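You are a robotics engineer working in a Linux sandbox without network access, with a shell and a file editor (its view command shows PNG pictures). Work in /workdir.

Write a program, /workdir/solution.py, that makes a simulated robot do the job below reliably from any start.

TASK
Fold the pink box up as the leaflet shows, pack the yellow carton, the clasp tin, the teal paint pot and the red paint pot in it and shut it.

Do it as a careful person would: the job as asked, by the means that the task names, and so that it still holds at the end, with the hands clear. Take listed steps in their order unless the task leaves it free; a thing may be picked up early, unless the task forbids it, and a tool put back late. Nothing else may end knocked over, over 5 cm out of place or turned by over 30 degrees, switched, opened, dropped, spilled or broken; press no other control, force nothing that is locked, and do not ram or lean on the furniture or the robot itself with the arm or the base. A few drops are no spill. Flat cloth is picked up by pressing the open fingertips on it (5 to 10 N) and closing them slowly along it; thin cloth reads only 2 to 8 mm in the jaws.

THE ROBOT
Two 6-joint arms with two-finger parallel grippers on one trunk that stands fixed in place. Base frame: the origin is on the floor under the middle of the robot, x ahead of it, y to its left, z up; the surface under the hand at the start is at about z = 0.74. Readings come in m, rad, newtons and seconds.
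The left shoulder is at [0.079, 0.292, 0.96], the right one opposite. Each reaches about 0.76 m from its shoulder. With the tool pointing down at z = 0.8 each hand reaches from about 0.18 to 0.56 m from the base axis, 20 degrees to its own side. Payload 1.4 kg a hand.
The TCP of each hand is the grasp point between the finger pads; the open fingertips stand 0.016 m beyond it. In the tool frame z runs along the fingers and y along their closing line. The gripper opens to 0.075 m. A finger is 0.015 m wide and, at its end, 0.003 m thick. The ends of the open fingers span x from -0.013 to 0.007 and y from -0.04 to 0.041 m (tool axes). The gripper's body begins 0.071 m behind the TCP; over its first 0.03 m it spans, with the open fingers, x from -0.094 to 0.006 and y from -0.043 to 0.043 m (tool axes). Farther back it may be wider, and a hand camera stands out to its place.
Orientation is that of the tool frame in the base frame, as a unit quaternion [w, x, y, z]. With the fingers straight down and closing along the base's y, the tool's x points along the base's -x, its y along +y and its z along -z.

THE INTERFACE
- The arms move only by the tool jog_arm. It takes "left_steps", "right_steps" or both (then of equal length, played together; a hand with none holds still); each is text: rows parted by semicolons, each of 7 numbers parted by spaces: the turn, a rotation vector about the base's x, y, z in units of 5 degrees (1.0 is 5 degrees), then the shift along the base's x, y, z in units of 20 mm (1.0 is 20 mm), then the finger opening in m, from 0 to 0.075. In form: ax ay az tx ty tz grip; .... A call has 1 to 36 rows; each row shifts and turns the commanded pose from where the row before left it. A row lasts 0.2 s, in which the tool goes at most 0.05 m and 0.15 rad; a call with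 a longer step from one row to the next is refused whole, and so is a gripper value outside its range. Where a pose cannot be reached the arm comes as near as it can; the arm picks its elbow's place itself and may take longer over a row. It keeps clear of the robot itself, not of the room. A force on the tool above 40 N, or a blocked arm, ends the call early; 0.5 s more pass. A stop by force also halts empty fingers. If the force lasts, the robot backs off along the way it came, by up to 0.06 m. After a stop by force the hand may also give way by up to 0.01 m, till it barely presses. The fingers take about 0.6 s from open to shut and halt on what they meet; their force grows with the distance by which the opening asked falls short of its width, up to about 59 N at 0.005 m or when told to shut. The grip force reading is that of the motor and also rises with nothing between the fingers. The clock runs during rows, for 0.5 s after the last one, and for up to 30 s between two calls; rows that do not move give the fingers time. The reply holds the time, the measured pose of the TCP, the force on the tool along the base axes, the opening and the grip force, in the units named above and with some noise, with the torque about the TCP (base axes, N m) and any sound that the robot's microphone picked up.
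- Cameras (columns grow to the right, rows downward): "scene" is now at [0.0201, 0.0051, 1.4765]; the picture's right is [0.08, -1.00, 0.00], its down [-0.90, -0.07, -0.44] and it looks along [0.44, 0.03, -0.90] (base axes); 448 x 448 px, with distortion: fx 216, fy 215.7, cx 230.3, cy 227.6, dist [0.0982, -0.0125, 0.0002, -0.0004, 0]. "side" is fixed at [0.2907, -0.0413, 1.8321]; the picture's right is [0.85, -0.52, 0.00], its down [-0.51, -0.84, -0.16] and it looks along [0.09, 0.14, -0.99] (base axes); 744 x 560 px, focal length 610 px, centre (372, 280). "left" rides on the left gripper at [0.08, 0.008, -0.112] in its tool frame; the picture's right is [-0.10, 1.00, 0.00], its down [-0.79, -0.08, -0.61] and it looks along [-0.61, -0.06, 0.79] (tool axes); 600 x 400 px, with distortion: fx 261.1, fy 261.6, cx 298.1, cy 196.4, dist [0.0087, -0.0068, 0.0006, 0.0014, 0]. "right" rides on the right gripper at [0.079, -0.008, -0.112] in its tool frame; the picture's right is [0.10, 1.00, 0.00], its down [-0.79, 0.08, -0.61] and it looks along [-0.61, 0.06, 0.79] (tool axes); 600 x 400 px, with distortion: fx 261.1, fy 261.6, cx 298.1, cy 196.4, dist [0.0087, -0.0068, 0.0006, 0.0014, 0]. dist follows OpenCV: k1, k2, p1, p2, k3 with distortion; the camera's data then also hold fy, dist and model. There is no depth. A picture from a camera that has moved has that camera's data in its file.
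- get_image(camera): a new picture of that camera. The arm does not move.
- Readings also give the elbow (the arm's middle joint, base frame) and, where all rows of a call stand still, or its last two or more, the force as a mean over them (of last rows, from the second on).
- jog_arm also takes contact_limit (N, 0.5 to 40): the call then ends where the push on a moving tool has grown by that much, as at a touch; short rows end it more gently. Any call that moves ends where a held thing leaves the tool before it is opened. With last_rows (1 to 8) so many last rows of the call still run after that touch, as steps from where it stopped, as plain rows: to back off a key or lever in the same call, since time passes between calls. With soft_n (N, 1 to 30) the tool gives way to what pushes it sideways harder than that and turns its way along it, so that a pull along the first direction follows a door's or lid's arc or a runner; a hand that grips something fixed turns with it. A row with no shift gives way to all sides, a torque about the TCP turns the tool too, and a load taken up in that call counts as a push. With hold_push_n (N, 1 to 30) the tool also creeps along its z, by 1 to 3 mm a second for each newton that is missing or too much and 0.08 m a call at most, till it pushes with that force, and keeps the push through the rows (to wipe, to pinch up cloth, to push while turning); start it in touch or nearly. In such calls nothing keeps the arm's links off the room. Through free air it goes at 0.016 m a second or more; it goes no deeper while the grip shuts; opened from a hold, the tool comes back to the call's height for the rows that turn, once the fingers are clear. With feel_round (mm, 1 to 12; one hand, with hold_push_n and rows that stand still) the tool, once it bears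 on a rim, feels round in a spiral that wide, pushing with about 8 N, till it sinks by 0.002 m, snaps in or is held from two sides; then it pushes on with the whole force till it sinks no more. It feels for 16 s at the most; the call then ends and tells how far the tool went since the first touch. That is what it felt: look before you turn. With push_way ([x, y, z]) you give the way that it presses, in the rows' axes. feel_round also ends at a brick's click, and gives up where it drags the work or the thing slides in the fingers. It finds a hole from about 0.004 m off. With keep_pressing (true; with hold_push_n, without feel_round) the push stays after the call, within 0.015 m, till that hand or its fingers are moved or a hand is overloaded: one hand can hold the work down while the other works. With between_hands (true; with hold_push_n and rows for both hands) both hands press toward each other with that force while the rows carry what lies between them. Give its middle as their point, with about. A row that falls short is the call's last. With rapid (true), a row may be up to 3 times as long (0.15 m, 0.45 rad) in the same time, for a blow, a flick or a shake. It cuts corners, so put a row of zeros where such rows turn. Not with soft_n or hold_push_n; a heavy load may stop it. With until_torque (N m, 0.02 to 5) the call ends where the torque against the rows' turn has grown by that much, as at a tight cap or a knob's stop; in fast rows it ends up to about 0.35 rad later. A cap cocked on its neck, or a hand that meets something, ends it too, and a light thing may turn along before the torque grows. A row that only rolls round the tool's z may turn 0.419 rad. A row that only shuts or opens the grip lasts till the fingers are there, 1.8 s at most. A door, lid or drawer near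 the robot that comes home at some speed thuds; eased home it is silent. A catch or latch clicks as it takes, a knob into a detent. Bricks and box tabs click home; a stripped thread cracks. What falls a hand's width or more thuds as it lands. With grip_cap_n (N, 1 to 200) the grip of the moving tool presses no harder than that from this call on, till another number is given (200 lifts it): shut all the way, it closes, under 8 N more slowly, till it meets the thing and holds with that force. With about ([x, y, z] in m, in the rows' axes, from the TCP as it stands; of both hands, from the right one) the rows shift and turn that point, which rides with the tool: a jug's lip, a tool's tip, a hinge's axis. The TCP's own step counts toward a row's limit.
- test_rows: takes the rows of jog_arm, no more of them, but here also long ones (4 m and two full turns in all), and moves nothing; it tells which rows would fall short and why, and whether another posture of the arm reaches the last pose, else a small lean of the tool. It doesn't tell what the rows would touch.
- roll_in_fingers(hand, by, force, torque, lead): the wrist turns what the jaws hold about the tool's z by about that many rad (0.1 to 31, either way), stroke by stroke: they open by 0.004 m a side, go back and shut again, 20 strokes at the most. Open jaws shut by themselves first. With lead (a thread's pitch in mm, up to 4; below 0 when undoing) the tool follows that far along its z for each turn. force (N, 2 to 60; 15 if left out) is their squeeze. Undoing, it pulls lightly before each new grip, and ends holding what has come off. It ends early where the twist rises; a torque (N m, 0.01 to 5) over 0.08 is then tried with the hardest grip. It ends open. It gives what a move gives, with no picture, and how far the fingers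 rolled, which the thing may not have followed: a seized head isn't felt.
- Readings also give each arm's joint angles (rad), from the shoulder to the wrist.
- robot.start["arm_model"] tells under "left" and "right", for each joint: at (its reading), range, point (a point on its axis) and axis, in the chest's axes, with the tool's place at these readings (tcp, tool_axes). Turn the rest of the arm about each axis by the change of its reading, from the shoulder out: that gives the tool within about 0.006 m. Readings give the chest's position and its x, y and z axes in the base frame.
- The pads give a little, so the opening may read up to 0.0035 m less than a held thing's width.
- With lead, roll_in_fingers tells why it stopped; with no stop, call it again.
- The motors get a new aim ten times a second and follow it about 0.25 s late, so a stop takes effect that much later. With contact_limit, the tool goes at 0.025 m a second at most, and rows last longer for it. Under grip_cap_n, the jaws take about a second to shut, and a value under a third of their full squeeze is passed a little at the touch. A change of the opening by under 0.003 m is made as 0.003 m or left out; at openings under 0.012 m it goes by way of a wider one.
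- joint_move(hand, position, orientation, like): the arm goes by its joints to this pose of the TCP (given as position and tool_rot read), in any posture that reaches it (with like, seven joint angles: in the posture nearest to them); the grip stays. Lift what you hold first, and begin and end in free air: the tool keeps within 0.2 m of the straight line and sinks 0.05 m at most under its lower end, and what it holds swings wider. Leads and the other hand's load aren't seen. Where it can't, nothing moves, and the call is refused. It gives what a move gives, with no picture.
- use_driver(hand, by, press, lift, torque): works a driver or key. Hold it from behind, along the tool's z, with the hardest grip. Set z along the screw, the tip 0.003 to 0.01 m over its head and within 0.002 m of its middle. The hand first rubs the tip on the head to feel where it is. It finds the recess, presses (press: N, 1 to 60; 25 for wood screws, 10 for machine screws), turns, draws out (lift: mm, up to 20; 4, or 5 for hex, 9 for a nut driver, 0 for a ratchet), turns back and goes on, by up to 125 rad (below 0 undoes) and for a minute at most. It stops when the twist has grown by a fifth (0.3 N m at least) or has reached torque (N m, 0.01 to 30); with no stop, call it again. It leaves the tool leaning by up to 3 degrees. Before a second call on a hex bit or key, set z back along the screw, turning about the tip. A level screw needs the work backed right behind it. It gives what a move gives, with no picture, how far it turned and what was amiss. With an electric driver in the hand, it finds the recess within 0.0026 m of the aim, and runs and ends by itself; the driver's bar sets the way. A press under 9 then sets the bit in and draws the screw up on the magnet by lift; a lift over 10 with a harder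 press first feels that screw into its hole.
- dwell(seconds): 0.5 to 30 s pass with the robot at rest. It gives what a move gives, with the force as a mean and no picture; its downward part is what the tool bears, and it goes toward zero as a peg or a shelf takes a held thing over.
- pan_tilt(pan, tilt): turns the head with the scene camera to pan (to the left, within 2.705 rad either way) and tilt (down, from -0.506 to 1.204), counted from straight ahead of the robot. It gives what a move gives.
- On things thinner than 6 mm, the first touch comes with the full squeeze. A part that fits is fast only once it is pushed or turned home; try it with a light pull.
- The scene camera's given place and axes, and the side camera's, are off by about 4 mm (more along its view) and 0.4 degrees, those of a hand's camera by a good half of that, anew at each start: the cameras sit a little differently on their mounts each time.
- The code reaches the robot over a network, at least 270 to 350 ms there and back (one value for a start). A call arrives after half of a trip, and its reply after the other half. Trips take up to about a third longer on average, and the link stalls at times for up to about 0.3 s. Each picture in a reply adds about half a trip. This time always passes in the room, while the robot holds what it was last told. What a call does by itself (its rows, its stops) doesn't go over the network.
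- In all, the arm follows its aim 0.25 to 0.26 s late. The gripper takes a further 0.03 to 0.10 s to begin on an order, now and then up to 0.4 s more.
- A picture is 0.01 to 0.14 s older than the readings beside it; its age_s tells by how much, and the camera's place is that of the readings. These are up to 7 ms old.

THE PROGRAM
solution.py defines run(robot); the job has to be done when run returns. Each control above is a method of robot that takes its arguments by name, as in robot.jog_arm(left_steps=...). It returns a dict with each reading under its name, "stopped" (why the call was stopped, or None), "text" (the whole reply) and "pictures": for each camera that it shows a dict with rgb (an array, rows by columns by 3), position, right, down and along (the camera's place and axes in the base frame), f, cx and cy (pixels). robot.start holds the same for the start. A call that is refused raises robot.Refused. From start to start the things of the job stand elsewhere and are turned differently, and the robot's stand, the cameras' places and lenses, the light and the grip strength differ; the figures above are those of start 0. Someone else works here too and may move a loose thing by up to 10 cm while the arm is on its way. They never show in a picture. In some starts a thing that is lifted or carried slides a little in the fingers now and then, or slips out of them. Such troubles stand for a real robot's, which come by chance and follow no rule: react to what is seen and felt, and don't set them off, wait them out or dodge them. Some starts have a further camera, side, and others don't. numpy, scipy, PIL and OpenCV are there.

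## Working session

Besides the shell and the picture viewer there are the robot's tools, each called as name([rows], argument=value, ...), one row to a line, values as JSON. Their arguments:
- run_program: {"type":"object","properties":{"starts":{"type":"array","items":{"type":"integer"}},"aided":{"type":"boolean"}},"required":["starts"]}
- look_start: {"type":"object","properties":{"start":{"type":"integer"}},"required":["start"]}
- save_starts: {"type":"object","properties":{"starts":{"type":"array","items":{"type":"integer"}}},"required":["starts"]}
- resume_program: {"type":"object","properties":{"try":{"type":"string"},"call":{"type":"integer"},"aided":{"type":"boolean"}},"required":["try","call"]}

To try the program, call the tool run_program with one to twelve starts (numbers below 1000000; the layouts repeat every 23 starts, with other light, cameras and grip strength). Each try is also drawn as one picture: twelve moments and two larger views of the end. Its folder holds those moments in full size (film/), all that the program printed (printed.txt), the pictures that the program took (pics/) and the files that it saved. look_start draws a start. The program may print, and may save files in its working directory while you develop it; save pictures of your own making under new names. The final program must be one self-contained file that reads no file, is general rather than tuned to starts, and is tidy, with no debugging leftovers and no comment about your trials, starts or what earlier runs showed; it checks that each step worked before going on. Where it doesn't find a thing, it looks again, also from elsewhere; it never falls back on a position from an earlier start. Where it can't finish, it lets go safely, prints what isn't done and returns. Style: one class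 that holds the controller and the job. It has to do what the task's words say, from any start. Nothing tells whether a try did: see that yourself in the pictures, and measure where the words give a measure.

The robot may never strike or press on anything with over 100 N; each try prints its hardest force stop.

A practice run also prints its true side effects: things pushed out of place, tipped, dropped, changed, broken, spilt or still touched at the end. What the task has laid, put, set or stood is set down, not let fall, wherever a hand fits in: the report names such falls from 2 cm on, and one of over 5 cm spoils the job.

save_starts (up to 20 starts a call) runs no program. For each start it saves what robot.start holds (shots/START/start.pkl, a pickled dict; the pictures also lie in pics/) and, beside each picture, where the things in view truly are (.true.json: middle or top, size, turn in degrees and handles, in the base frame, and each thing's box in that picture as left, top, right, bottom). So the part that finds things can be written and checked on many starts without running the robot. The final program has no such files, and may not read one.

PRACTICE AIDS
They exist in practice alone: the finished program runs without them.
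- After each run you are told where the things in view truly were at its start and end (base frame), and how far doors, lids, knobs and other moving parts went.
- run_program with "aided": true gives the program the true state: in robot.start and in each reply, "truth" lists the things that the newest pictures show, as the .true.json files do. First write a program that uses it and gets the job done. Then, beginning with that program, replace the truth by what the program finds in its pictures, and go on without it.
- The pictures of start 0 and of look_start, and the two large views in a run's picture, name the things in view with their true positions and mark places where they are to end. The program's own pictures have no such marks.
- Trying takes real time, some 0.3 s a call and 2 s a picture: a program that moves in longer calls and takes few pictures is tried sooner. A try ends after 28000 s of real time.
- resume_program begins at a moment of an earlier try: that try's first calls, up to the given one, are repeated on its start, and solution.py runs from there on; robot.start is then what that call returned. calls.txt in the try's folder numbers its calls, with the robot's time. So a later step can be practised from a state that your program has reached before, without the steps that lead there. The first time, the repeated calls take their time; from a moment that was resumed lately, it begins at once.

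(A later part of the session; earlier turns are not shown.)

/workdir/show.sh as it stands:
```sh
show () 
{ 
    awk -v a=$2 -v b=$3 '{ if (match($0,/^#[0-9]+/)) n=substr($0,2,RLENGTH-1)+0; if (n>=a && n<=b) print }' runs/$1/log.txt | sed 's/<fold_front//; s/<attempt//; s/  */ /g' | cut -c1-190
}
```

```bash
cd /workdir; cat src/20_see.py
```

```text
    # ------------------------------------------------------------------ cameras

    @staticmethod
    def read_place(picture):
        """Place and axes of a camera as its picture tells them."""
        view = np.column_stack([picture[key] for key in ("right", "down", "along")])
        return 1e3 * np.array(picture["position"]) - ORIGIN, Rotation.from_matrix(view).as_matrix()

    def camera_pose(self, hand, q, skew=None):
        """True place and axes of a hand's camera at these readings."""
        skew = self.skew[hand] if skew is None else skew
        tcp, axes = self.true_pose(hand, q, skew)
        eye, view = self.mount[hand]
        return tcp + axes @ (eye + skew[9:12]), axes @ turn(skew[12:]) @ view

    @staticmethod
    def burnt(picture):
        """The share of a picture that is plain white."""
        return (picture["rgb"][::4, ::4].min(-1) > 245).mean()

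    def shoot(self, camera):
        """A new picture, with the camera's place `eye` and its axes `view` in the world frame.

        The exposure wavers, so a picture that is burnt out is taken again.
        """
        pictures = []
        while len(pictures) < 4 and all(self.burnt(picture) > 0.035 for picture in pictures):
            pictures.append(dict(self.robot.get_image(camera=camera)["pictures"][camera]))
        picture = min(pictures, key=self.burnt)
        eye, view = self.read_place(picture)
        if camera in SIDE:
            axes = view @ self.mount[camera][1].T
            picture["q"] = self.inverse(camera, eye - axes @ self.mount[camera][0], axes)
            eye, view = self.camera_pose(camera, picture["q"])
        picture.update(eye=eye, view=view, smooth=cv2.GaussianBlur(picture["rgb"].astype(np.float32), (0, 0), 0.7))
        return picture

    @staticmethod
    def project(picture, points):
        """Pixels of world points; those behind the camera or far to its side land outside the picture."""
        seen = (points - picture["eye"]) @ picture["view"]
        x, y = np.moveaxis(seen[..., :2] / np.maximum(seen[..., 2:], 1.0), -1, 0)
        k1, k2, p1, p2, _ = picture.get("dist", np.zeros(5))
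        square = np.minimum(x * x + y * y, 3.0)
        gain = 1 + k1 * square + k2 * square ** 2
        x, y = x * gain + 2 * p1 * x * y + p2 * (square + 2 * x * x), y * gain + 2 * p2 * x * y + p1 * (square + 2 * y * y)
        pixels = np.stack([picture["f"] * x + picture["cx"], picture.get("fy", picture["f"]) * y + picture["cy"]], -1)
        return np.where(seen[..., 2:] > 20, pixels, -1e4).clip(-1e4, 1e4)

    @staticmethod
    def sample(picture, pixels):
        """Colours at a grid of pixels; black outside the picture."""
        return cv2.remap(picture["smooth"], pixels.astype(np.float32), None, cv2.INTER_LINEAR)

    def plan_view(self, picture, low, high, step, z=0.0):
        """A grid of points between two corners at height z, and the picture's colours at them."""
        x, y = np.meshgrid(np.arange(low[0], high[0], step), np.arange(low[1], high[1], step), indexing="ij")
        points = np.stack([x, y, np.full(x.shape, z)], -1)
        return points, self.sample(picture, self.project(picture, points))

    # ------------------------------------------------------------------ the model of the box

    @staticmethod
    def frames(place, folds):
        """For each panel, the turn and shift that take its points from the flat blank into the world."""
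        frames = {None: (about(EZ, place[2]), flat(place, CARD / 2))}
        for name, panel in PANELS.items():
            axes, shift = frames[panel.parent]
            if folds.get(name):
                bend, crease = about((panel.out[1], -panel.out[0], 0), folds[name]), flat(panel.crease)
                axes, shift = axes @ bend, shift + axes @ (crease - bend @ crease)
            frames[name] = axes, shift
        return tuple(np.array([frames[name][k] for name in PANELS]) for k in (0, 1))

    def spot(self, u, v, z=0.0):
        """World point of a point in the box's frame."""
        return flat(self.place) + self.way(u, v, z)

    def way(self, u, v, z=0.0):
        """World direction of a direction in the box's frame."""
        return about(EZ, self.place[2]) @ (u, v, z)

    @staticmethod
    def sides(corners):
        """Start, run and outward normal of each side of a convex polygon."""
        corners = np.array(corners, float)
        runs = np.roll(corners, -1, 0) - corners
        normals = unit(runs[:, ::-1] * (1, -1))
        return corners, runs, normals * np.sign(((corners - corners.mean(0)) * normals).sum(1))[:, None]

    def first_hit(self, frames, eye, rays):
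        """For each ray from the eye, the first panel that it meets (-1: none) and how far off that is."""
        hit, depth = np.full(len(rays), -1), np.full(len(rays), np.inf)
        for index, (panel, axes, shift) in enumerate(zip(PANELS.values(), *frames)):
            start, runs = (eye - shift) @ axes, rays @ axes
            reach = -start[2] / np.where(np.abs(runs[:, 2]) < 1e-6, 1e-6, runs[:, 2])
            corners, _, normals = self.sides(panel.corners)
            inside = ((start + reach[:, None] * runs)[:, :2] @ normals.T <= (corners * normals).sum(1)).all(1)
            nearer = inside & (reach > 0) & (reach < depth)
            hit[nearer], depth[nearer] = index, reach[nearer]
        return hit, depth

    def borders(self):
        """Points round the panels: their panel, place, run and way out in it, and whether the card is cut there."""
        found = []
        for index, panel in enumerate(PANELS.values()):
            for corner, run, normal in zip(*self.sides(panel.corners)):
                length = np.linalg.norm(run)
                found += [(index, *(corner + run * at / length), 0, *run / length, 0, *normal, 0)
                          for at in np.linspace(3, length - 3, int(length / 5)) if length > 12]
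        owner, local, runs, outs = np.split(np.array(found), (1, 4, 7), axis=1)
        blank = self.frames(np.zeros(3), {})
        cut = self.first_hit(blank, 1e6 * EZ, unit(local + 0.5 * outs - 1e6 * EZ))[0] < 0
        return owner[:, 0].astype(int), local, runs, outs, cut

    def edges(self, picture, frames):
        """The box's edges that show in a picture.

        Gives points on them as panel and place in it, their pixels, the normals in the picture, and
        whether the pink ends there, at the room or at a white cut face, or only changes its shade.
        """
        owner, local, runs, outs, cut = (np.repeat(part, 2, axis=0) for part in self.rims)
        local[:, 2] = np.resize((CARD / 2, -CARD / 2), len(local))
        faces, runs, outs = (np.einsum("nij,nj->ni", frames[0][owner], part) for part in (unit(local * EZ), runs, outs))
        points = self.carried(frames, owner, local)
        rays = points - picture["eye"]
        depth = np.linalg.norm(rays, axis=1)
        white = cut & ((rays * outs).sum(1) < -0.25 * depth)
        beyond = unit(np.cross(runs, rays))
        beyond *= np.sign((beyond * np.where(white[:, None], -faces, outs)).sum(1))[:, None]
        within, front = self.first_hit(frames, picture["eye"], unit(rays - 2 * beyond))
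        behind, far = self.first_hit(frames, picture["eye"], unit(rays + 3.5 * beyond))
        bent = np.abs((frames[0][behind][:, :, 2] * faces).sum(1)) < 0.8
        outline = (((beyond * faces).sum(1) > 0) & ((beyond * outs).sum(1) > 0.12)
                   & ((behind < 0) | (far > depth + 14) & (behind != owner) & (bent | (points[:, 2] > 9))))
        pixels = self.project(picture, points)
        keep = ((within >= 0) & (front > depth - 6) & (far > depth - 6) & ("q" in picture or points[:, 0] > HIDDEN)
                & np.where(white, (behind < 0) | (points[:, 2] > 9), outline)
                & (pixels > 6).all(1) & (pixels < np.array(picture["rgb"].shape[1::-1]) - 7).all(1))
        along = unit(self.project(picture, points + runs) - pixels)
        normals = along[:, ::-1] * (1, -1)
        normals *= np.sign(((self.project(picture, points + beyond) - pixels) * normals).sum(1))[:, None]
        return owner[keep], local[keep], pixels[keep], normals[keep], (white | (behind < 0))[keep]

    @staticmethod
    def carried(frames, owner, local):
        return np.einsum("nij,nj->ni", frames[0][owner], local) + frames[1][owner]

    def contrast(self, picture, pixels, normals, lone, reach):
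        """Offsets across each edge and how much the picture looks like that edge there (1: clearly).

        Card that shines loses its pink, so there its brightness counts too.
        """
        offsets = np.arange(-reach - 2.5, reach + 2.6, 0.5)
        colours = self.sample(picture, pixels[:, None] + normals[:, None] * offsets[:, None]) + 8
        logs = np.log(colours)
        step = logs[:, 3:-7] - logs[:, 7:-3]
        shine = ((colours[:, 3:-7, 0] - 215) / 30).clip(0, 1) * step[..., 1].clip(0, 0.06)
        outline = (1.25 * step[..., 0] - step[..., 1] + shine) / 0.08
        shade = np.abs(step.mean(-1)) / 0.05
        light = colours[..., 0] > 0.3 * np.percentile(picture["smooth"][::8, ::8, 0], 90)
        open_view = light[:, :-10] & light[:, 10:]
        in_view = (open_view.mean(1) > 0.5) & (colours.min((1, 2)) < 248)
        return offsets[5:-5], np.where(lone[:, None], outline, shade) * open_view, in_view

    def fit(self, picture, camera=(0, 0), place=(0, 0), folds=None, reaches=(12, 8, 5, 3, 3)):
        """Fits the model to the edges in a picture.

        `camera` and `place` give the spread of their shift and turn, `folds` that of each crease
        that may have moved. Gives the picture with its camera moved, the box's place, its folds,
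        the information on the change of all these, and the number of edge points that agree.
        """
        folds = folds or {}
        spread = np.r_[np.repeat(camera, 3), place[0], place[0], place[1], list(folds.values())]
        free = np.flatnonzero(spread)

        def state(x):
            change = np.zeros(len(spread))
            change[free] = x * spread[free]
            bent = {name: self.folds[name] + by for name, by in zip(folds, change[9:])}
            return (dict(picture, eye=picture["eye"] + change[:3], view=turn(change[3:6]) @ picture["view"]),
                    self.place + change[6:9], {**self.folds, **bent})

        x, information, agree = np.zeros(len(free)), np.eye(len(free)), 0
        for reach in reaches:
            moved, *box = state(x)
            owner, local, pixels, normals, lone = self.edges(moved, self.frames(*box))
            if len(owner) < 12:
                break
            offsets, strength, _ = self.contrast(picture, pixels, normals, lone, reach)
            strength = np.sqrt(strength.clip(0))
            best = (strength * (1 - 0.4 * (offsets / reach) ** 2))[:, 1:-1].argmax(1) + 1
            before, peak, after = (strength[np.arange(len(best)), best + k] for k in (-1, 0, 1))
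            off = offsets[best] + (0.25 * (after - before) / np.maximum(2 * peak - before - after, 1e-3)).clip(-.5, .5)
            slopes = np.zeros((len(owner), len(free)))
            for k, nudge in enumerate(0.01 * np.eye(len(free))):
                moved, *box = state(x + nudge)
                shifted = self.project(moved, self.carried(self.frames(*box), owner, local))
                slopes[:, k] = ((shifted - pixels) * normals).sum(1) / 0.01
            step, scale = np.zeros(len(free)), reach / 4
            for _ in range(6):
                weight = (peak > 0.8) * np.where(lone, 0.5, 0.2) / (scale ** 2 + (off - slopes @ step) ** 2)
                information = (slopes.T * weight) @ slopes + np.eye(len(free))
                step = np.linalg.solve(information, (slopes.T * weight) @ off - x)
            x = x + step
            agree = int(((peak > 0.8) & (np.abs(off - slopes @ step) < 1)).sum())
        return *state(x), information / np.outer(spread[free], spread[free]), agree

    def support(self, picture, folds):
        """How many more of the model's edge points show in a picture than fail to, and the share that do."""
        _, _, pixels, normals, lone = self.edges(picture, self.frames(self.place, folds))
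        if not len(pixels):
            return 0.0, 0.0
        _, strength, in_view = self.contrast(picture, pixels, normals, lone, 2)
        shown = strength.max(1).clip(0, 1.5)[in_view & lone] / 1.5
        return (shown - 0.4).sum(), shown.sum() / max(len(shown), 40)

    def measure(self, picture, names):
        """Updates the box's place and the named folds from a picture; gives the share of its edges that show."""
        for reaches in (20, 12, 8, 5, 3), (5, 3):
            self.place = self.fit(picture, place=(8, 3), reaches=reaches)[1]
            for name in names:
                most = next((angle for end, angle in SPRINGS_BACK.items() if name.endswith(end)), 104)
                self.folds[name] = max(range(-16, most + 1, 4), key=lambda angle: (
                    self.support(picture, {**self.folds, name: angle})[0] - abs(angle - self.folds[name]) / 100))
        _, self.place, self.folds, _, _ = self.fit(picture, place=(4, 2), folds=dict.fromkeys(names, 4), reaches=(4, 3))
        return self.support(picture, self.folds)[1]

    def viewpoint(self, hand, point, height):
        """An aim from which the hand's camera sees a point of the table from above, clear of the fingers."""
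        for pitch in range(-10, 41, 5):
            axes = self.stance(hand, EY, pitch=pitch)
            eye = flat(point, height) - EX * height * np.tan(np.radians(pitch + 19))
            aim = Aim(eye - axes @ self.mount[hand][0], axes, 0.0, np.zeros(3))
            if self.slack(hand, aim) > 0.1:
                break
        return aim._replace(tcp=np.maximum(aim.tcp, (250, -np.inf, height - 140)))

    def glance(self, hand, u, v, names=(), guesses=({},), height=270.0):
        """Looks at the box from over one of its points; updates its place and the named folds if the model fits.

        `guesses` are the folds from which the search begins. Gives the picture, or None if it does not fit.
        """
        place, folds = self.place.copy(), dict(self.folds)
        with suppress(Stuck):
            self.travel({hand: self.viewpoint(hand, self.spot(u, v), height)}, over=230 if "lid" in names else 125)
        picture, fits = self.shoot(hand), [(0.55, place, folds)]
        for guess in guesses:
            self.place, self.folds = place.copy(), {**folds, **guess}
            fits.append((self.measure(picture, names), self.place, self.folds))
        share, self.place, self.folds = max(fits, key=lambda fit: fit[0])
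        return picture if share > 0.55 else None

    def look(self, u, v, *names, guesses=({},)):
        """Glances with the clearer or the nearer camera; if that fails, from the head, with the other, and from lower."""
        for hand in SIDE:
            if self.aim[hand].force.any():
                self.let_go(hand, rise=90)
        best = "right" if self.glare["right"] < self.glare["left"] + 0.05 else "left"
        if SIDE[best] * self.spot(u, v)[1] < -140:
            best = OTHER[best]
        views = (best, 270), (best, 270), (OTHER[best], 270), (best, 225), (OTHER[best], 225)
        for attempt, (hand, height) in enumerate(views):
            if attempt == 1:
                self.find_box(self.overview())
            self.park(OTHER[hand])
            picture = self.glance(hand, u, v, names, guesses, height)
            if picture:
                return picture
        raise Stuck("the box does not look as it should")

    # ------------------------------------------------------------------ finding the blank

    def overview(self, pan=0.0):
        """A picture from the head with both arms out of its way."""
        self.park(*SIDE)
        self.swing_aside()
        self.reading = self.robot.pan_tilt(pan=pan, tilt=1.0)
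        picture = self.shoot("scene")
        self.park(*SIDE)
        return picture

    def panels(self, place, folds):
        """The corners of each panel in the world."""
        return [np.array([flat(corner) for corner in panel.corners]) @ axes.T + shift
                for panel, axes, shift in zip(PANELS.values(), *self.frames(place, folds))]

    @staticmethod
    def paint(shape, outlines):
        """A mask with these outlines (rows, columns) filled."""
        mask = np.zeros(shape, np.uint8)
        for outline in outlines:
            cv2.fillPoly(mask, [np.round(outline[:, 1::-1]).astype(np.int32)], 1)
        return mask

    def find_box(self, picture):
        """Finds the box, folded as far as it is, in a picture from the head."""
        step, eye = 5.0, picture["eye"]
        points, colours = self.plan_view(picture, (-80, -650), (1050, 650), step)
        pink = np.log(colours + 8) @ (1.3, -1.6, 0.6)
        middle = pink[(np.abs(points[..., :2] - (480, 0)) < (180, 330)).all(-1)]
        pink = ((pink - np.percentile(middle, 30)) / np.ptp(np.percentile(middle, (30, 88)))).clip(0, 1)
        pink[points[..., 0] < HIDDEN] = 0.5
        best, guess = -np.inf, flat(self.place)
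        for yaw in range(0, 360, 3):
            shadows = [eye + (corners - eye) * eye[2] / (eye[2] - corners[:, 2:])
                       for corners in self.panels((*guess[:2], yaw), self.folds)]
            shape = self.paint((129, 129), [(shadow - guess) / step + 64 for shadow in shadows]).astype(np.float32)
            shape = 2 * shape - cv2.dilate(shape, np.ones((11, 11)))
            score = cv2.matchTemplate(pink.astype(np.float32), shape, cv2.TM_CCORR) / (shape > 0).sum()
            if score.max() > best:
                row, column = np.unravel_index(score.argmax(), score.shape)
                best, self.place = score.max(), np.array([*points[row + 64, column + 64, :2], wrap(yaw)])
        self.place = self.fit(picture, camera=(3, 0.002), place=(10, 4), reaches=(5, 3, 2))[1]
        return best > 0.5

    def survey_poses(self, hand, count=8):
        """Poses that differ well from each other and in which the hand's camera sees the blank."""
        side, picture = SIDE[hand], self.robot.start["pictures"][hand]
        corners = np.concatenate(self.panels(self.place, self.folds))
        poses = []
        for x, y, z, lean, pitch, roll in itertools.product(
                (310, 390, 470, 550), (-70, 20, 110), (100, 150), (-10, 15, 40), (0, 25), (-40, 0, 90)):
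            axes = about(EX, -side * lean) @ about(EY, -pitch) @ about(EZ, -side * roll) @ self.stance(hand, EY)
            aim = Aim(np.array([x, side * y, z], float), axes, 0.0, np.zeros(3))
            q, wrist = self.joints(hand, aim), aim.tcp - axes @ WRIST_TO_TCP
            eye, view = self.camera_pose(hand, q)
            pixels = self.project(dict(picture, eye=eye, view=view), corners)
            if (self.slack(hand, aim) > 0.2 and min(eye[0], wrist[0] - 40) > 200 and eye[2] > 120
                    and max(abs(eye[1]), abs(wrist[1])) < 240
                    and ((pixels > 0) & (pixels < (600, 280))).all(1).mean() > 0.45):
                poses.append((q, aim))
        chosen = [self.joints(hand, self.aim[hand])]
        picked = []
        for _ in range(min(count, len(poses))):
            picked.append(max(poses, key=lambda pose: min(np.linalg.norm(pose[0] - q) for q in chosen)))
            chosen.append(picked[-1][0])
        order = min(itertools.permutations(range(len(picked))),
                    key=lambda tour: np.abs(np.diff([chosen[k + 1] for k in (-1, *tour, -1)], axis=0)).max(1).sum())
        return [picked[k][1] for k in order]

    def calibrate(self):
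        """Learns where each hand and its camera truly are from pictures of the flat blank."""
        sights, first = [], self.place.copy()
        for hand in SIDE:
            for aim in self.survey_poses(hand):
                self.travel({hand: aim}, over=100)
                picture = self.shoot(hand)
                self.glare[hand] += (self.burnt(picture) - self.glare[hand]) / 5
                seen, _, _, information, agree = self.fit(picture, camera=(15, 0.06), reaches=(36, 30, 20, 12, 8, 5, 3, 3))
                if agree > 50:
                    lever = np.eye(6)
                    lever[:3, 3:] = np.cross(np.eye(3), seen["eye"] - self.true_pose(hand)[0]).T
                    doubt = np.linalg.inv(information) + lever @ np.diag([0.8] * 3 + [0.003] * 3) ** 2 @ lever.T
                    sights.append((hand, picture["q"], self.place.copy(), seen["eye"], seen["view"],
                                   np.linalg.inv(np.linalg.cholesky(doubt))))
                    self.adjust(sights, first)
            self.park(hand)
        return all(sum(sight[0] == hand for sight in sights) >= 4 for hand in SIDE)

    def adjust(self, sights, first):
        """The arms' errors and the blank's place that explain all sights of it best."""
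        def misfit(x):
            skews, place = dict(zip(SIDE, x[:30].reshape(2, 15) * ARM_SPREAD)), first + x[30:] * (6, 6, 1)
            errors = [x]
            for hand, q, assumed, eye, view, weight in sights:
                swing = about(EZ, place[2] - assumed[2])
                own_eye, own_view = self.camera_pose(hand, q, skews[hand])
                errors.append(weight @ np.r_[flat(place) + swing @ (eye - flat(assumed)) - own_eye,
                                             turn_of(swing @ view @ own_view.T)])
            return np.concatenate(errors)

        start = np.r_[self.skew["left"] / ARM_SPREAD, self.skew["right"] / ARM_SPREAD, (self.place - first) / (6, 6, 1)]
        result = least_squares(misfit, start, loss="soft_l1", f_scale=2, max_nfev=12)
        self.place = first + result.x[30:] * (6, 6, 1)
        for hand, skew in zip(SIDE, result.x[:30].reshape(2, 15) * ARM_SPREAD):
            q = self.joints(hand, self.aim[hand])
            self.skew[hand] = skew
            self.aim[hand] = Aim(*self.true_pose(hand, q), *self.aim[hand][2:])
```

```bash
cd /workdir; . ./show.sh; grep -n "MARK" runs/093_start139/log.txt | cut -c1-120; show 093_start139 378 430 | grep -v "park" | cut -c1-200; for r in runs/09[23]_start*; do echo "$r $(grep 'LOOK.*FL' $r/log.txt | sed 's/.*FL/FL/' | tr '\n' ' ')"; done
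```

```text
25:== MARK survey call 55 t94  | 461 35 1 y-91 t0
88:== MARK clear_the_way call 128 t201  | 461 35 1 y-91 t0
99:== MARK lay_blank call 140 t221  | 385 35 2 y-92 t0
152:== MARK fold_sides call 197 t334 LS=80 RS=82 LFE=-7 RFE=-11 LBE=-7 RBE=-11 | 384 36 2 y-92 t0
208:== MARK fold_ears call 253 t429 LS=78 RS=79 LFE=81 RFE=81 LBE=85 RBE=85 | 384 37 1 y-92 t0
259:== MARK fold_front call 302 t513 LS=89 RS=89 LFE=90 RFE=90 LBE=85 RBE=85 FW=89 WT=81 IW=98 | 422 39 2 y-45 t0
324:== MARK fold_wings call 369 t637 LS=90 RS=89 LFE=90 RFE=90 LBE=84 RBE=85 FW=89 WT=81 IW=98 BW=14 | 365 35 1 y-89 t0
378:== MARK fold_flap call 428 t744 LS=90 RS=89 LBE=84 RBE=84 WT=81 BW=14 LW=100 RW=100 FL=49 | 402 104 1 y180 t0
507:== MARK pack_all call 587 t995 LS=90 RS=89 LFE=90 RFE=90 LBE=84 RBE=84 FW=89 WT=81 IW=98 BW=15 | 395 40 1 y170 t0
538:== MARK close call 616 t1052 RS=89 RFE=90 RBE=90 FW=89 WT=81 IW=98 BW=89 LID=93 RW=100 FL=87 | 396 45 1 y171 t0
#378 t658 release<fold_flap l tip [-85.2 23. 83.9] err [ 1.3 2.9 -0.1] F [ 2 -1 -2] w44 | 402 104 1 y180 t0
#380 t666 travel<glance<look r tip [ 15.4 90.1 141.6] err [ 2.3 -1.3 -0.6] F [ 6 5 -2] w0 | 402 104 1 y180 t0
 LOOK #384 share 0.73 [ 399.5 104.1 -180.3] err [ -2.5 0.1 -360.3] BW 16/14
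#386 t676 travel<fold_lid_part<repeat r tip [ -1.8 290.6 29. ] err [-1.8 0.6 -1.4] F [1 1 2] w70 l tip [ 0.3 173.1 51.3] err [ 0.3 0.1 -0.7] F [ 1 -1 2] w0 | 402 104 1 y180 t0
#387 t677 settle<fold_lid_part<repeat r tip [ 0.5 289.7 28.8] err [ 0.5 -0.3 -1.6] F [-5 1 -2] w70 | 402 104 1 y180 t0
#388 t678 settle<fold_lid_part<repeat r tip [ 0.3 290.1 31.6] err [0.3 0.1 1.2] F [-3 -1 -2] w70 | 402 104 1 y180 t0
#389 t679 fold_lid_part<repeat<fold_flap r tip [ 0.2 253.1 30.1] err [ 0.2 0.1 -0.4] F [0 0 0] w70 | 402 104 1 y180 t0
#390 t682 fold_lid_part<repeat<fold_flap l tip [ 0.7 180.5 -0.8] err [ 0.7 -4.3 -3.2] F [ 2 -4 26] w0 | 402 102 19 y-180 t14
#391 t683 fold_lid_part<repeat<fold_flap r tip [ -0.1 243.5 38.3] err [-0.2 -6.4 7.4] F [0 0 1] w70 | 402 102 19 y-180 t14
#392 t685 fold_lid_part<repeat<fold_flap r tip [ 0.9 243.1 42.6] err [ 0.8 -7.6 8. ] F [-4 1 -3] w61 | 402 102 19 y-180 t14
#393 t686 fold_lid_part<repeat<fold_flap r tip [ 1.6 243.4 44.9] err [ 1.5 -8.2 8.8] F [-1 0 -2] w48 | 402 102 19 y-180 t14
#394 t687 settle<fold_lid_part<repeat r tip [ -0.3 246.5 42.7] err [-0.4 -5.2 6.8] F [ 4 -1 2] w48 | 402 102 19 y-180 t14
#395 t688 settle<fold_lid_part<repeat r tip [ 1.5 250.3 36.4] err [ 1.5 -1.7 0.8] F [-2 0 0] w48 | 402 102 19 y-180 t14
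#396 t690 fold_lid_part<repeat<fold_flap r tip [ 0.9 250.3 35.5] err [ 1. -1.2 -0.3] F [-1 -1 0] w35 | 402 102 19 y-180 t14
#397 t691 fold_lid_part<repeat<fold_flap r tip [ 0.5 247.4 34.7] err [ 0.5 -1.1 -1.1] F [-1 0 2] w26 | 402 102 19 y-180 t14
#398 t692 fold_lid_part<repeat<fold_flap r tip [ -0.1 241.3 33.8] err [ 0. -0.3 -3.1] F [-4 0 -2] w26 | 402 102 19 y-180 t14
#399 t694 fold_lid_part<repeat<fold_flap r tip [ -0.1 235.3 33.9] err [-0. 1. -3.8] F [-2 0 -1] w26 | 402 102 19 y-180 t14
#400 t696 fold_lid_part<repeat<fold_flap r tip [ 0.9 262.9 27. ] err [ 1. 8.5 -8.2] F [-4 0 -3] w61 | 402 102 19 y-180 t14
#401 t697 fold_lid_part<repeat<fold_flap l tip [ 1.2 176.9 40.7] err [ 1.3 -0.2 -2.3] F [-4 5 -2] w0 | 402 104 1 y180 t0
#402 t699 let_go<fold_lid_part<repeat l tip [ 2.5 176.8 100.8] err [ 2.4 -0.3 -2.1] F [ 0 0 -2] w0 r tip [ 0.5 262.6 87. ] err [ 0.6 8.2 -8.2] F [ 0 -1 -3] w61 | 402 104 1 y180 t0
#404 t705 travel<glance<look r tip [ -0.7 180.9 135.7] err [ 0.4 -0.6 0.1] F [ 6 3 -1] w0 | 402 104 1 y180 t0
 LOOK #406 share 0.92 [ 397.8 105.9 -179.8] err [ -4.2 1.9 -359.8] FL -17/0
 LOOK #406 share 0.92 [ 397.8 105.8 -179.7] err [ -4.2 1.8 -359.7] FL -17/0
#408 t714 travel<fold_lid_part<repeat r tip [ 0.8 292. 29.7] err [ 0.9 2. -0.7] F [ 0 -1 2] w70 l tip [ -0.3 173.5 52.8] err [-0.2 0.4 0.9] F [0 0 2] w0 | 402 104 1 y180 t0
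#409 t715 settle<fold_lid_part<repeat r tip [ 1.4 290.3 30. ] err [ 1.3 0.3 -0.4] F [0 1 0] w70 | 402 104 1 y180 t0
#410 t716 fold_lid_part<repeat<fold_flap r tip [ 0.9 252. 30.4] err [ 0.8 -0.9 -0. ] F [-4 1 -1] w70 | 402 104 1 y180 t0
#411 t719 fold_lid_part<repeat<fold_flap l tip [ 0.3 181.5 -0.1] err [ 0.3 -3.2 -2.5] F [ 2 -3 24] w0 FL=15 | 402 101 19 y-180 t15
#412 t720 fold_lid_part<repeat<fold_flap r tip [ 0.2 253. 29.1] err [ 0.2 2.5 -1.2] F [-2 6 -5] w71 | 402 101 19 y-180 t15
#413 t722 fold_lid_part<repeat<fold_flap r tip [ 0.4 254. 32.2] err [ 0.4 2.5 -1.7] F [-4 5 -6] w62 FL=26 | 402 101 19 y-180 t15
#414 t723 fold_lid_part<repeat<fold_flap r tip [ 0.4 254.2 34.3] err [ 0.3 1.8 -1. ] F [ 2 4 -4] w48 FL=39 | 402 101 19 y-180 t15
#415 t725 fold_lid_part<repeat<fold_flap r tip [ 0.5 253.6 34.6] err [ 0.4 1.8 -0.9] F [-1 6 -1] w36 FL=50 | 402 101 19 y-180 t15
#416 t726 fold_lid_part<repeat<fold_flap r tip [ 0.4 248.9 34.9] err [ 0.4 0.2 -0.7] F [-3 5 -1] w26 FL=67 | 402 101 19 y-180 t15
#417 t728 fold_lid_part<repeat<fold_flap r tip [ 0.4 240.1 36.7] err [ 0.4 -1.5 -0.2] F [-5 5 0] w26 FL=84 | 402 101 19 y-180 t15
#418 t729 fold_lid_part<repeat<fold_flap r tip [ 0.5 232.3 37.1] err [ 0.5 -1.9 -0.5] F [ 1 4 -1] w26 FL=99 | 402 101 19 y-180 t15
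#419 t731 fold_lid_part<repeat<fold_flap r tip [ -0.2 252.7 35.8] err [-0.2 -1.2 0.2] F [3 0 2] w61 FL=49 | 402 101 19 y-180 t15
#420 t732 fold_lid_part<repeat<fold_flap l tip [ 3.1 178.9 41.1] err [ 3.1 1.8 -1.9] F [-4 4 -2] w0 | 402 104 1 y180 t0
#421 t734 let_go<fold_lid_part<repeat l tip [ 1.1 177.8 100.1] err [ 1.1 0.8 -2.9] F [ 2 -1 -2] w0 r tip [ 0.3 252.7 94.8] err [ 0.2 -1.2 -0.8] F [-2 0 -2] w61 | 402 104 1 y180 t0
#423 t740 travel<glance<look r tip [ -1.3 182.9 137.6] err [-0.1 1.3 1.9] F [ 5 3 -1] w0 | 402 104 1 y180 t0
 LOOK #427 share 0.87 [ 398.1 105.3 -179.9] err [ -3.9 1.3 -359.9] FL 51/49
 LOOK #427 share 0.88 [ 398.1 105.4 -179.9] err [ -3.9 1.4 -359.9] FL 52/49
== MARK fold_flap call 428 t744 LS=90 RS=89 LBE=84 RBE=84 WT=81 BW=14 LW=100 RW=100 FL=49 | 402 104 1 y180 t0
#430 t750 travel<swing_aside<overview l tip [ 187.7 -318.3 263.3] err [ 2.2 0.8 -1.6] F [ 1 2 -3] w0 r tip [184.9 531. 267.2] err [-1.5 1.8 2.2] F [ 2 -1 -3] w0 | 402 104 1 y180 t0
runs/092_start122 FL 79/0 
runs/092_start125 FL 58/52 
runs/092_start126 FL 62/57 
runs/092_start127 FL 54/52 
runs/092_start128 FL 56/53 
runs/092_start129 FL 56/52 
runs/092_start130 FL 56/52 
runs/092_start131 FL 60/54 
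runs/092_start132 FL 59/54 
runs/092_start133 FL 59/55 
runs/092_start134 FL 58/55 
runs/092_start135 FL 57/53 
runs/093_start122 FL 56/51 FL 56/51 
runs/093_start133 FL 56/54 FL 56/54 
runs/093_start136 FL 58/54 FL 58/54 
runs/093_start137 FL 59/55 FL 57/55 
runs/093_start138 FL 55/53 FL 55/53 
runs/093_start139 FL -17/0 FL -17/0 FL 51/49 FL 52/49 
runs/093_start140 FL 61/56 FL 61/56 
runs/093_start141 FL 55/52 FL 55/52 
runs/093_start142 FL 57/52 FL 57/52 
runs/093_start72 FL 57/54 FL 58/54 
runs/093_start80 FL 60/55 FL 60/55 
runs/093_start92 
```

```bash
cd /workdir; cat > t_under.py <<'EOF'
import re,glob
for d in sorted(glob.glob('runs/08[5-9]_start*')+glob.glob('runs/09[0-3]_start*')):
    try: L=open(d+'/log.txt').read().split('\n')
    except: continue
    out=[]
    for i,l in enumerate(L):
        if 'fold_lid_part' in l and re.search(r'F \[\s*\S+\s+\S+\s+(2\d|3\d|1[5-9])\] w0',l) and l.count('tip')==1:
            m=re.findall(r'(LW|RW|FL)=(-?\d+)',l)
            out.append(','.join(a+b for a,b in m) or '--')
    print(d[5:],out)
EOF
python t_under.py
```

```text
085_start104 ['LW10', 'RW13', 'FL19']
086_start103 []
087_start103 []
088_start103 []
089_start103 []
090_start109 []
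092_start122 ['LW11', 'RW11', '--']
092_start125 ['LW11', 'RW11', 'FL16']
092_start126 ['LW9', 'RW14', 'FL24']
092_start127 ['LW11', 'RW12', 'FL18']
092_start128 ['LW10', 'RW11', 'FL20']
092_start129 ['LW14', 'RW10', 'FL18']
092_start130 ['LW12', 'RW12', 'FL17']
092_start131 ['LW13', 'RW13', 'FL23']
092_start132 ['LW10', 'RW12', 'FL20']
092_start133 ['LW10', 'RW11', 'FL21']
092_start134 ['LW13', 'RW13', 'FL17']
092_start135 ['LW9', 'RW15', 'FL20']
093_start122 ['LW12', 'RW10', 'FL15']
093_start133 ['LW13', 'RW13', 'FL20']
093_start136 ['LW10', 'RW13', 'FL17']
093_start137 ['LW11', 'RW14', 'FL19']
093_start138 ['LW11', 'RW14', 'FL20']
093_start139 ['LW12', 'RW12', '--', 'FL15']
093_start140 ['LW11', 'RW12', 'FL14']
093_start141 ['LW13', 'RW16', 'FL21']
093_start142 ['LW9', 'RW11', 'FL15']
093_start72 ['LW10', 'RW10', 'FL17']
093_start80 ['LW8', 'RW15', 'FL22']
093_start92 ['--', '--', '--', '--', '--', '--', 'LW7', '--', '--', '--', '--', '--', '--', '--', '--']
```

```bash
cd /workdir; cat ed.py; cat stub.py; grep -n "packed" src/*.py devlib.py dev.py | cut -c1-170
```

```text
def sub(f,a,b,n=1):
    f={'h':'src/00_head.py','a':'src/10_arm.py','s':'src/20_see.py','f':'src/30_fold.py','t':'src/40_things.py','j':'src/50_job.py','d':'devlib.py'}.get(f,f)
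    s=open(f).read(); assert a in s,(f,a); open(f,'w').write(s.replace(a,b) if n==0 else s.replace(a,b,n))
def method(f,name,new):
    """replace a whole method (with its decorator)"""
    import re
    f={'h':'src/00_head.py','a':'src/10_arm.py','s':'src/20_see.py','f':'src/30_fold.py','t':'src/40_things.py','j':'src/50_job.py','d':'devlib.py'}.get(f,f)
    s=open(f).read()
    m=re.search(r'(    @staticmethod\n)?    def %s\(.*?(?=\n\n    (?:def |@|# -)|\n\n\n|\n*\Z)'%name,s,re.S); assert m,name
    new=new.strip('\n'); open(f,'w').write(s[:m.start()]+new+s[m.end()+(2 if not new else 0):])
import sys; sys.path.insert(0,'/workdir')
from devlib import *
def run(robot):
    play(robot)
src/10_arm.py:19:        self.things, self.packed, self.last = {}, {}, {}
src/40_things.py:139:        """Finds the things that are not packed yet in a picture from the head; tells whether all showed."""
src/40_things.py:140:        self.things = dict(self.packed)
src/40_things.py:404:                    self.packed[name] = self.slot(name)
src/40_things.py:407:                self.packed[name] = self.things[name]
src/50_job.py:20:        """How clearly a picture shows each packed thing at its place in the box."""
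src/50_job.py:21:        return {name: self.match(picture, name, place, 13, 1.3)[1] for name, place in self.packed.items()}
src/50_job.py:28:                if name not in self.packed:
src/50_job.py:38:                self.misses[name].append(self.packed.pop(name))
src/50_job.py:88:        print("Not done: " + ", ".join(name for name, _ in left) if left else "The box is folded, packed and shut.")
devlib.py:41:            s.__dict__.setdefault('hindered',[]); s.__dict__.setdefault('last',dict(s.things)); s.__dict__.setdefault('misses',{k:[] for k in THINGS}); s.pac
```

```bash
cd /workdir; cat > t_slide.py <<'EOF'
import re,glob,numpy as np
zs=[];n=0
for d in sorted(glob.glob('runs/0[789]*_start*')):
    try: L=open(d+'/log.txt').read().split('\n')
    except: continue
    last=None
    for i,l in enumerate(L):
        if 'bring<' in l and 'tip' in l:
            last=l
        elif 'release<put' in l and last:
            m=re.search(r'tip \[\s*(\S+)\s+(\S+)\s+(\S+?)\s*\] err \[\s*(\S+)\s+(\S+)\s+(\S+?)\s*\].*? w(\d+)',last)
            if m:
                z=float(m[3]); w=int(m[7]); n+=1
                base={49:6.5,48:6.5,47:6.5,46:6.5}.get(w,12)
                if z-base>7 or w<20: print(d[5:],re.sub(' +',' ',last)[:140])
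            last=None
print(n)
EOF
python t_slide.py; grep -l "left the tool" runs/0[789]*/log.txt | wc -l; grep -h -A1 "left the tool" runs/0[789]*/log.txt | grep "bring" | sed 's/  */ /g' | cut -c1-150
```

```text
083_start103 #396 t721 bring<put<pack STOP r tip [-100.3 194.8 90.4] err [0. 0. 0.] F [ 1 1 -1] w37 | 405 29 1 y179 t0
092_start128 #73 t130 bring<put<put_aside STOP r tip [222.2 200.9 47.8] err [0. 0. 0.] F [-1 2 -1] w30 | 470 37 1 y-124 t0
092_start128 #423 t798 bring<put<pack STOP l tip [-51.4 -84.6 70.1] err [0. 0. 0.] F [ 0 -1 -1] w12 | 401 63 1 y-180 t0
093_start122 #419 t773 bring<put<pack r tip [-44.2 19.1 17.9] err [-2.2 -0.9 3.3] F [0 0 2] w48 | 405 102 1 y-180 t0
093_start133 #373 t703 bring<put<pack r tip [24.8 17.4 17.8] err [-1.2 -2.5 3.2] F [4 7 9] w47 | 401 70 1 y179 t0
093_start139 #101 t155 bring<put<put_aside STOP r tip [239.2 -98.7 47.2] err [0. 0. 0.] F [ 0 -2 -2] w32 | 461 35 1 y-91 t0
093_start139 #524 t890 bring<put<pack l tip [-32.2 -27.4 24.9] err [-0.2 0.7 4.9] F [ 4 -3 13] w32 | 395 40 1 y170 t0
093_start72 #412 t746 bring<put<pack r tip [27.2 19. 17.8] err [-0.2 -1. 3.3] F [1 2 2] w47 | 394 100 1 y180 t0
336
48
#396 t721 bring<put<pack STOP r tip [-100.3 194.8 90.4] err [0. 0. 0.] F [ 1 1 -1] w37 | 405 29 1 y179 t0
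#401 t744 bring STOP r tip [ 5.6 210.8 99.5] err [0. 0. 0.] F [-1 -2 0] w24 | 405 29 20 y180 t15
#73 t130 bring<put<put_aside STOP r tip [222.2 200.9 47.8] err [0. 0. 0.] F [-1 2 -1] w30 | 470 37 1 y-124 t0
#423 t798 bring<put<pack STOP l tip [-51.4 -84.6 70.1] err [0. 0. 0.] F [ 0 -1 -1] w12 | 401 63 1 y-180 t0
#101 t155 bring<put<put_aside STOP r tip [239.2 -98.7 47.2] err [0. 0. 0.] F [ 0 -2 -2] w32 | 461 35 1 y-91 t0
```

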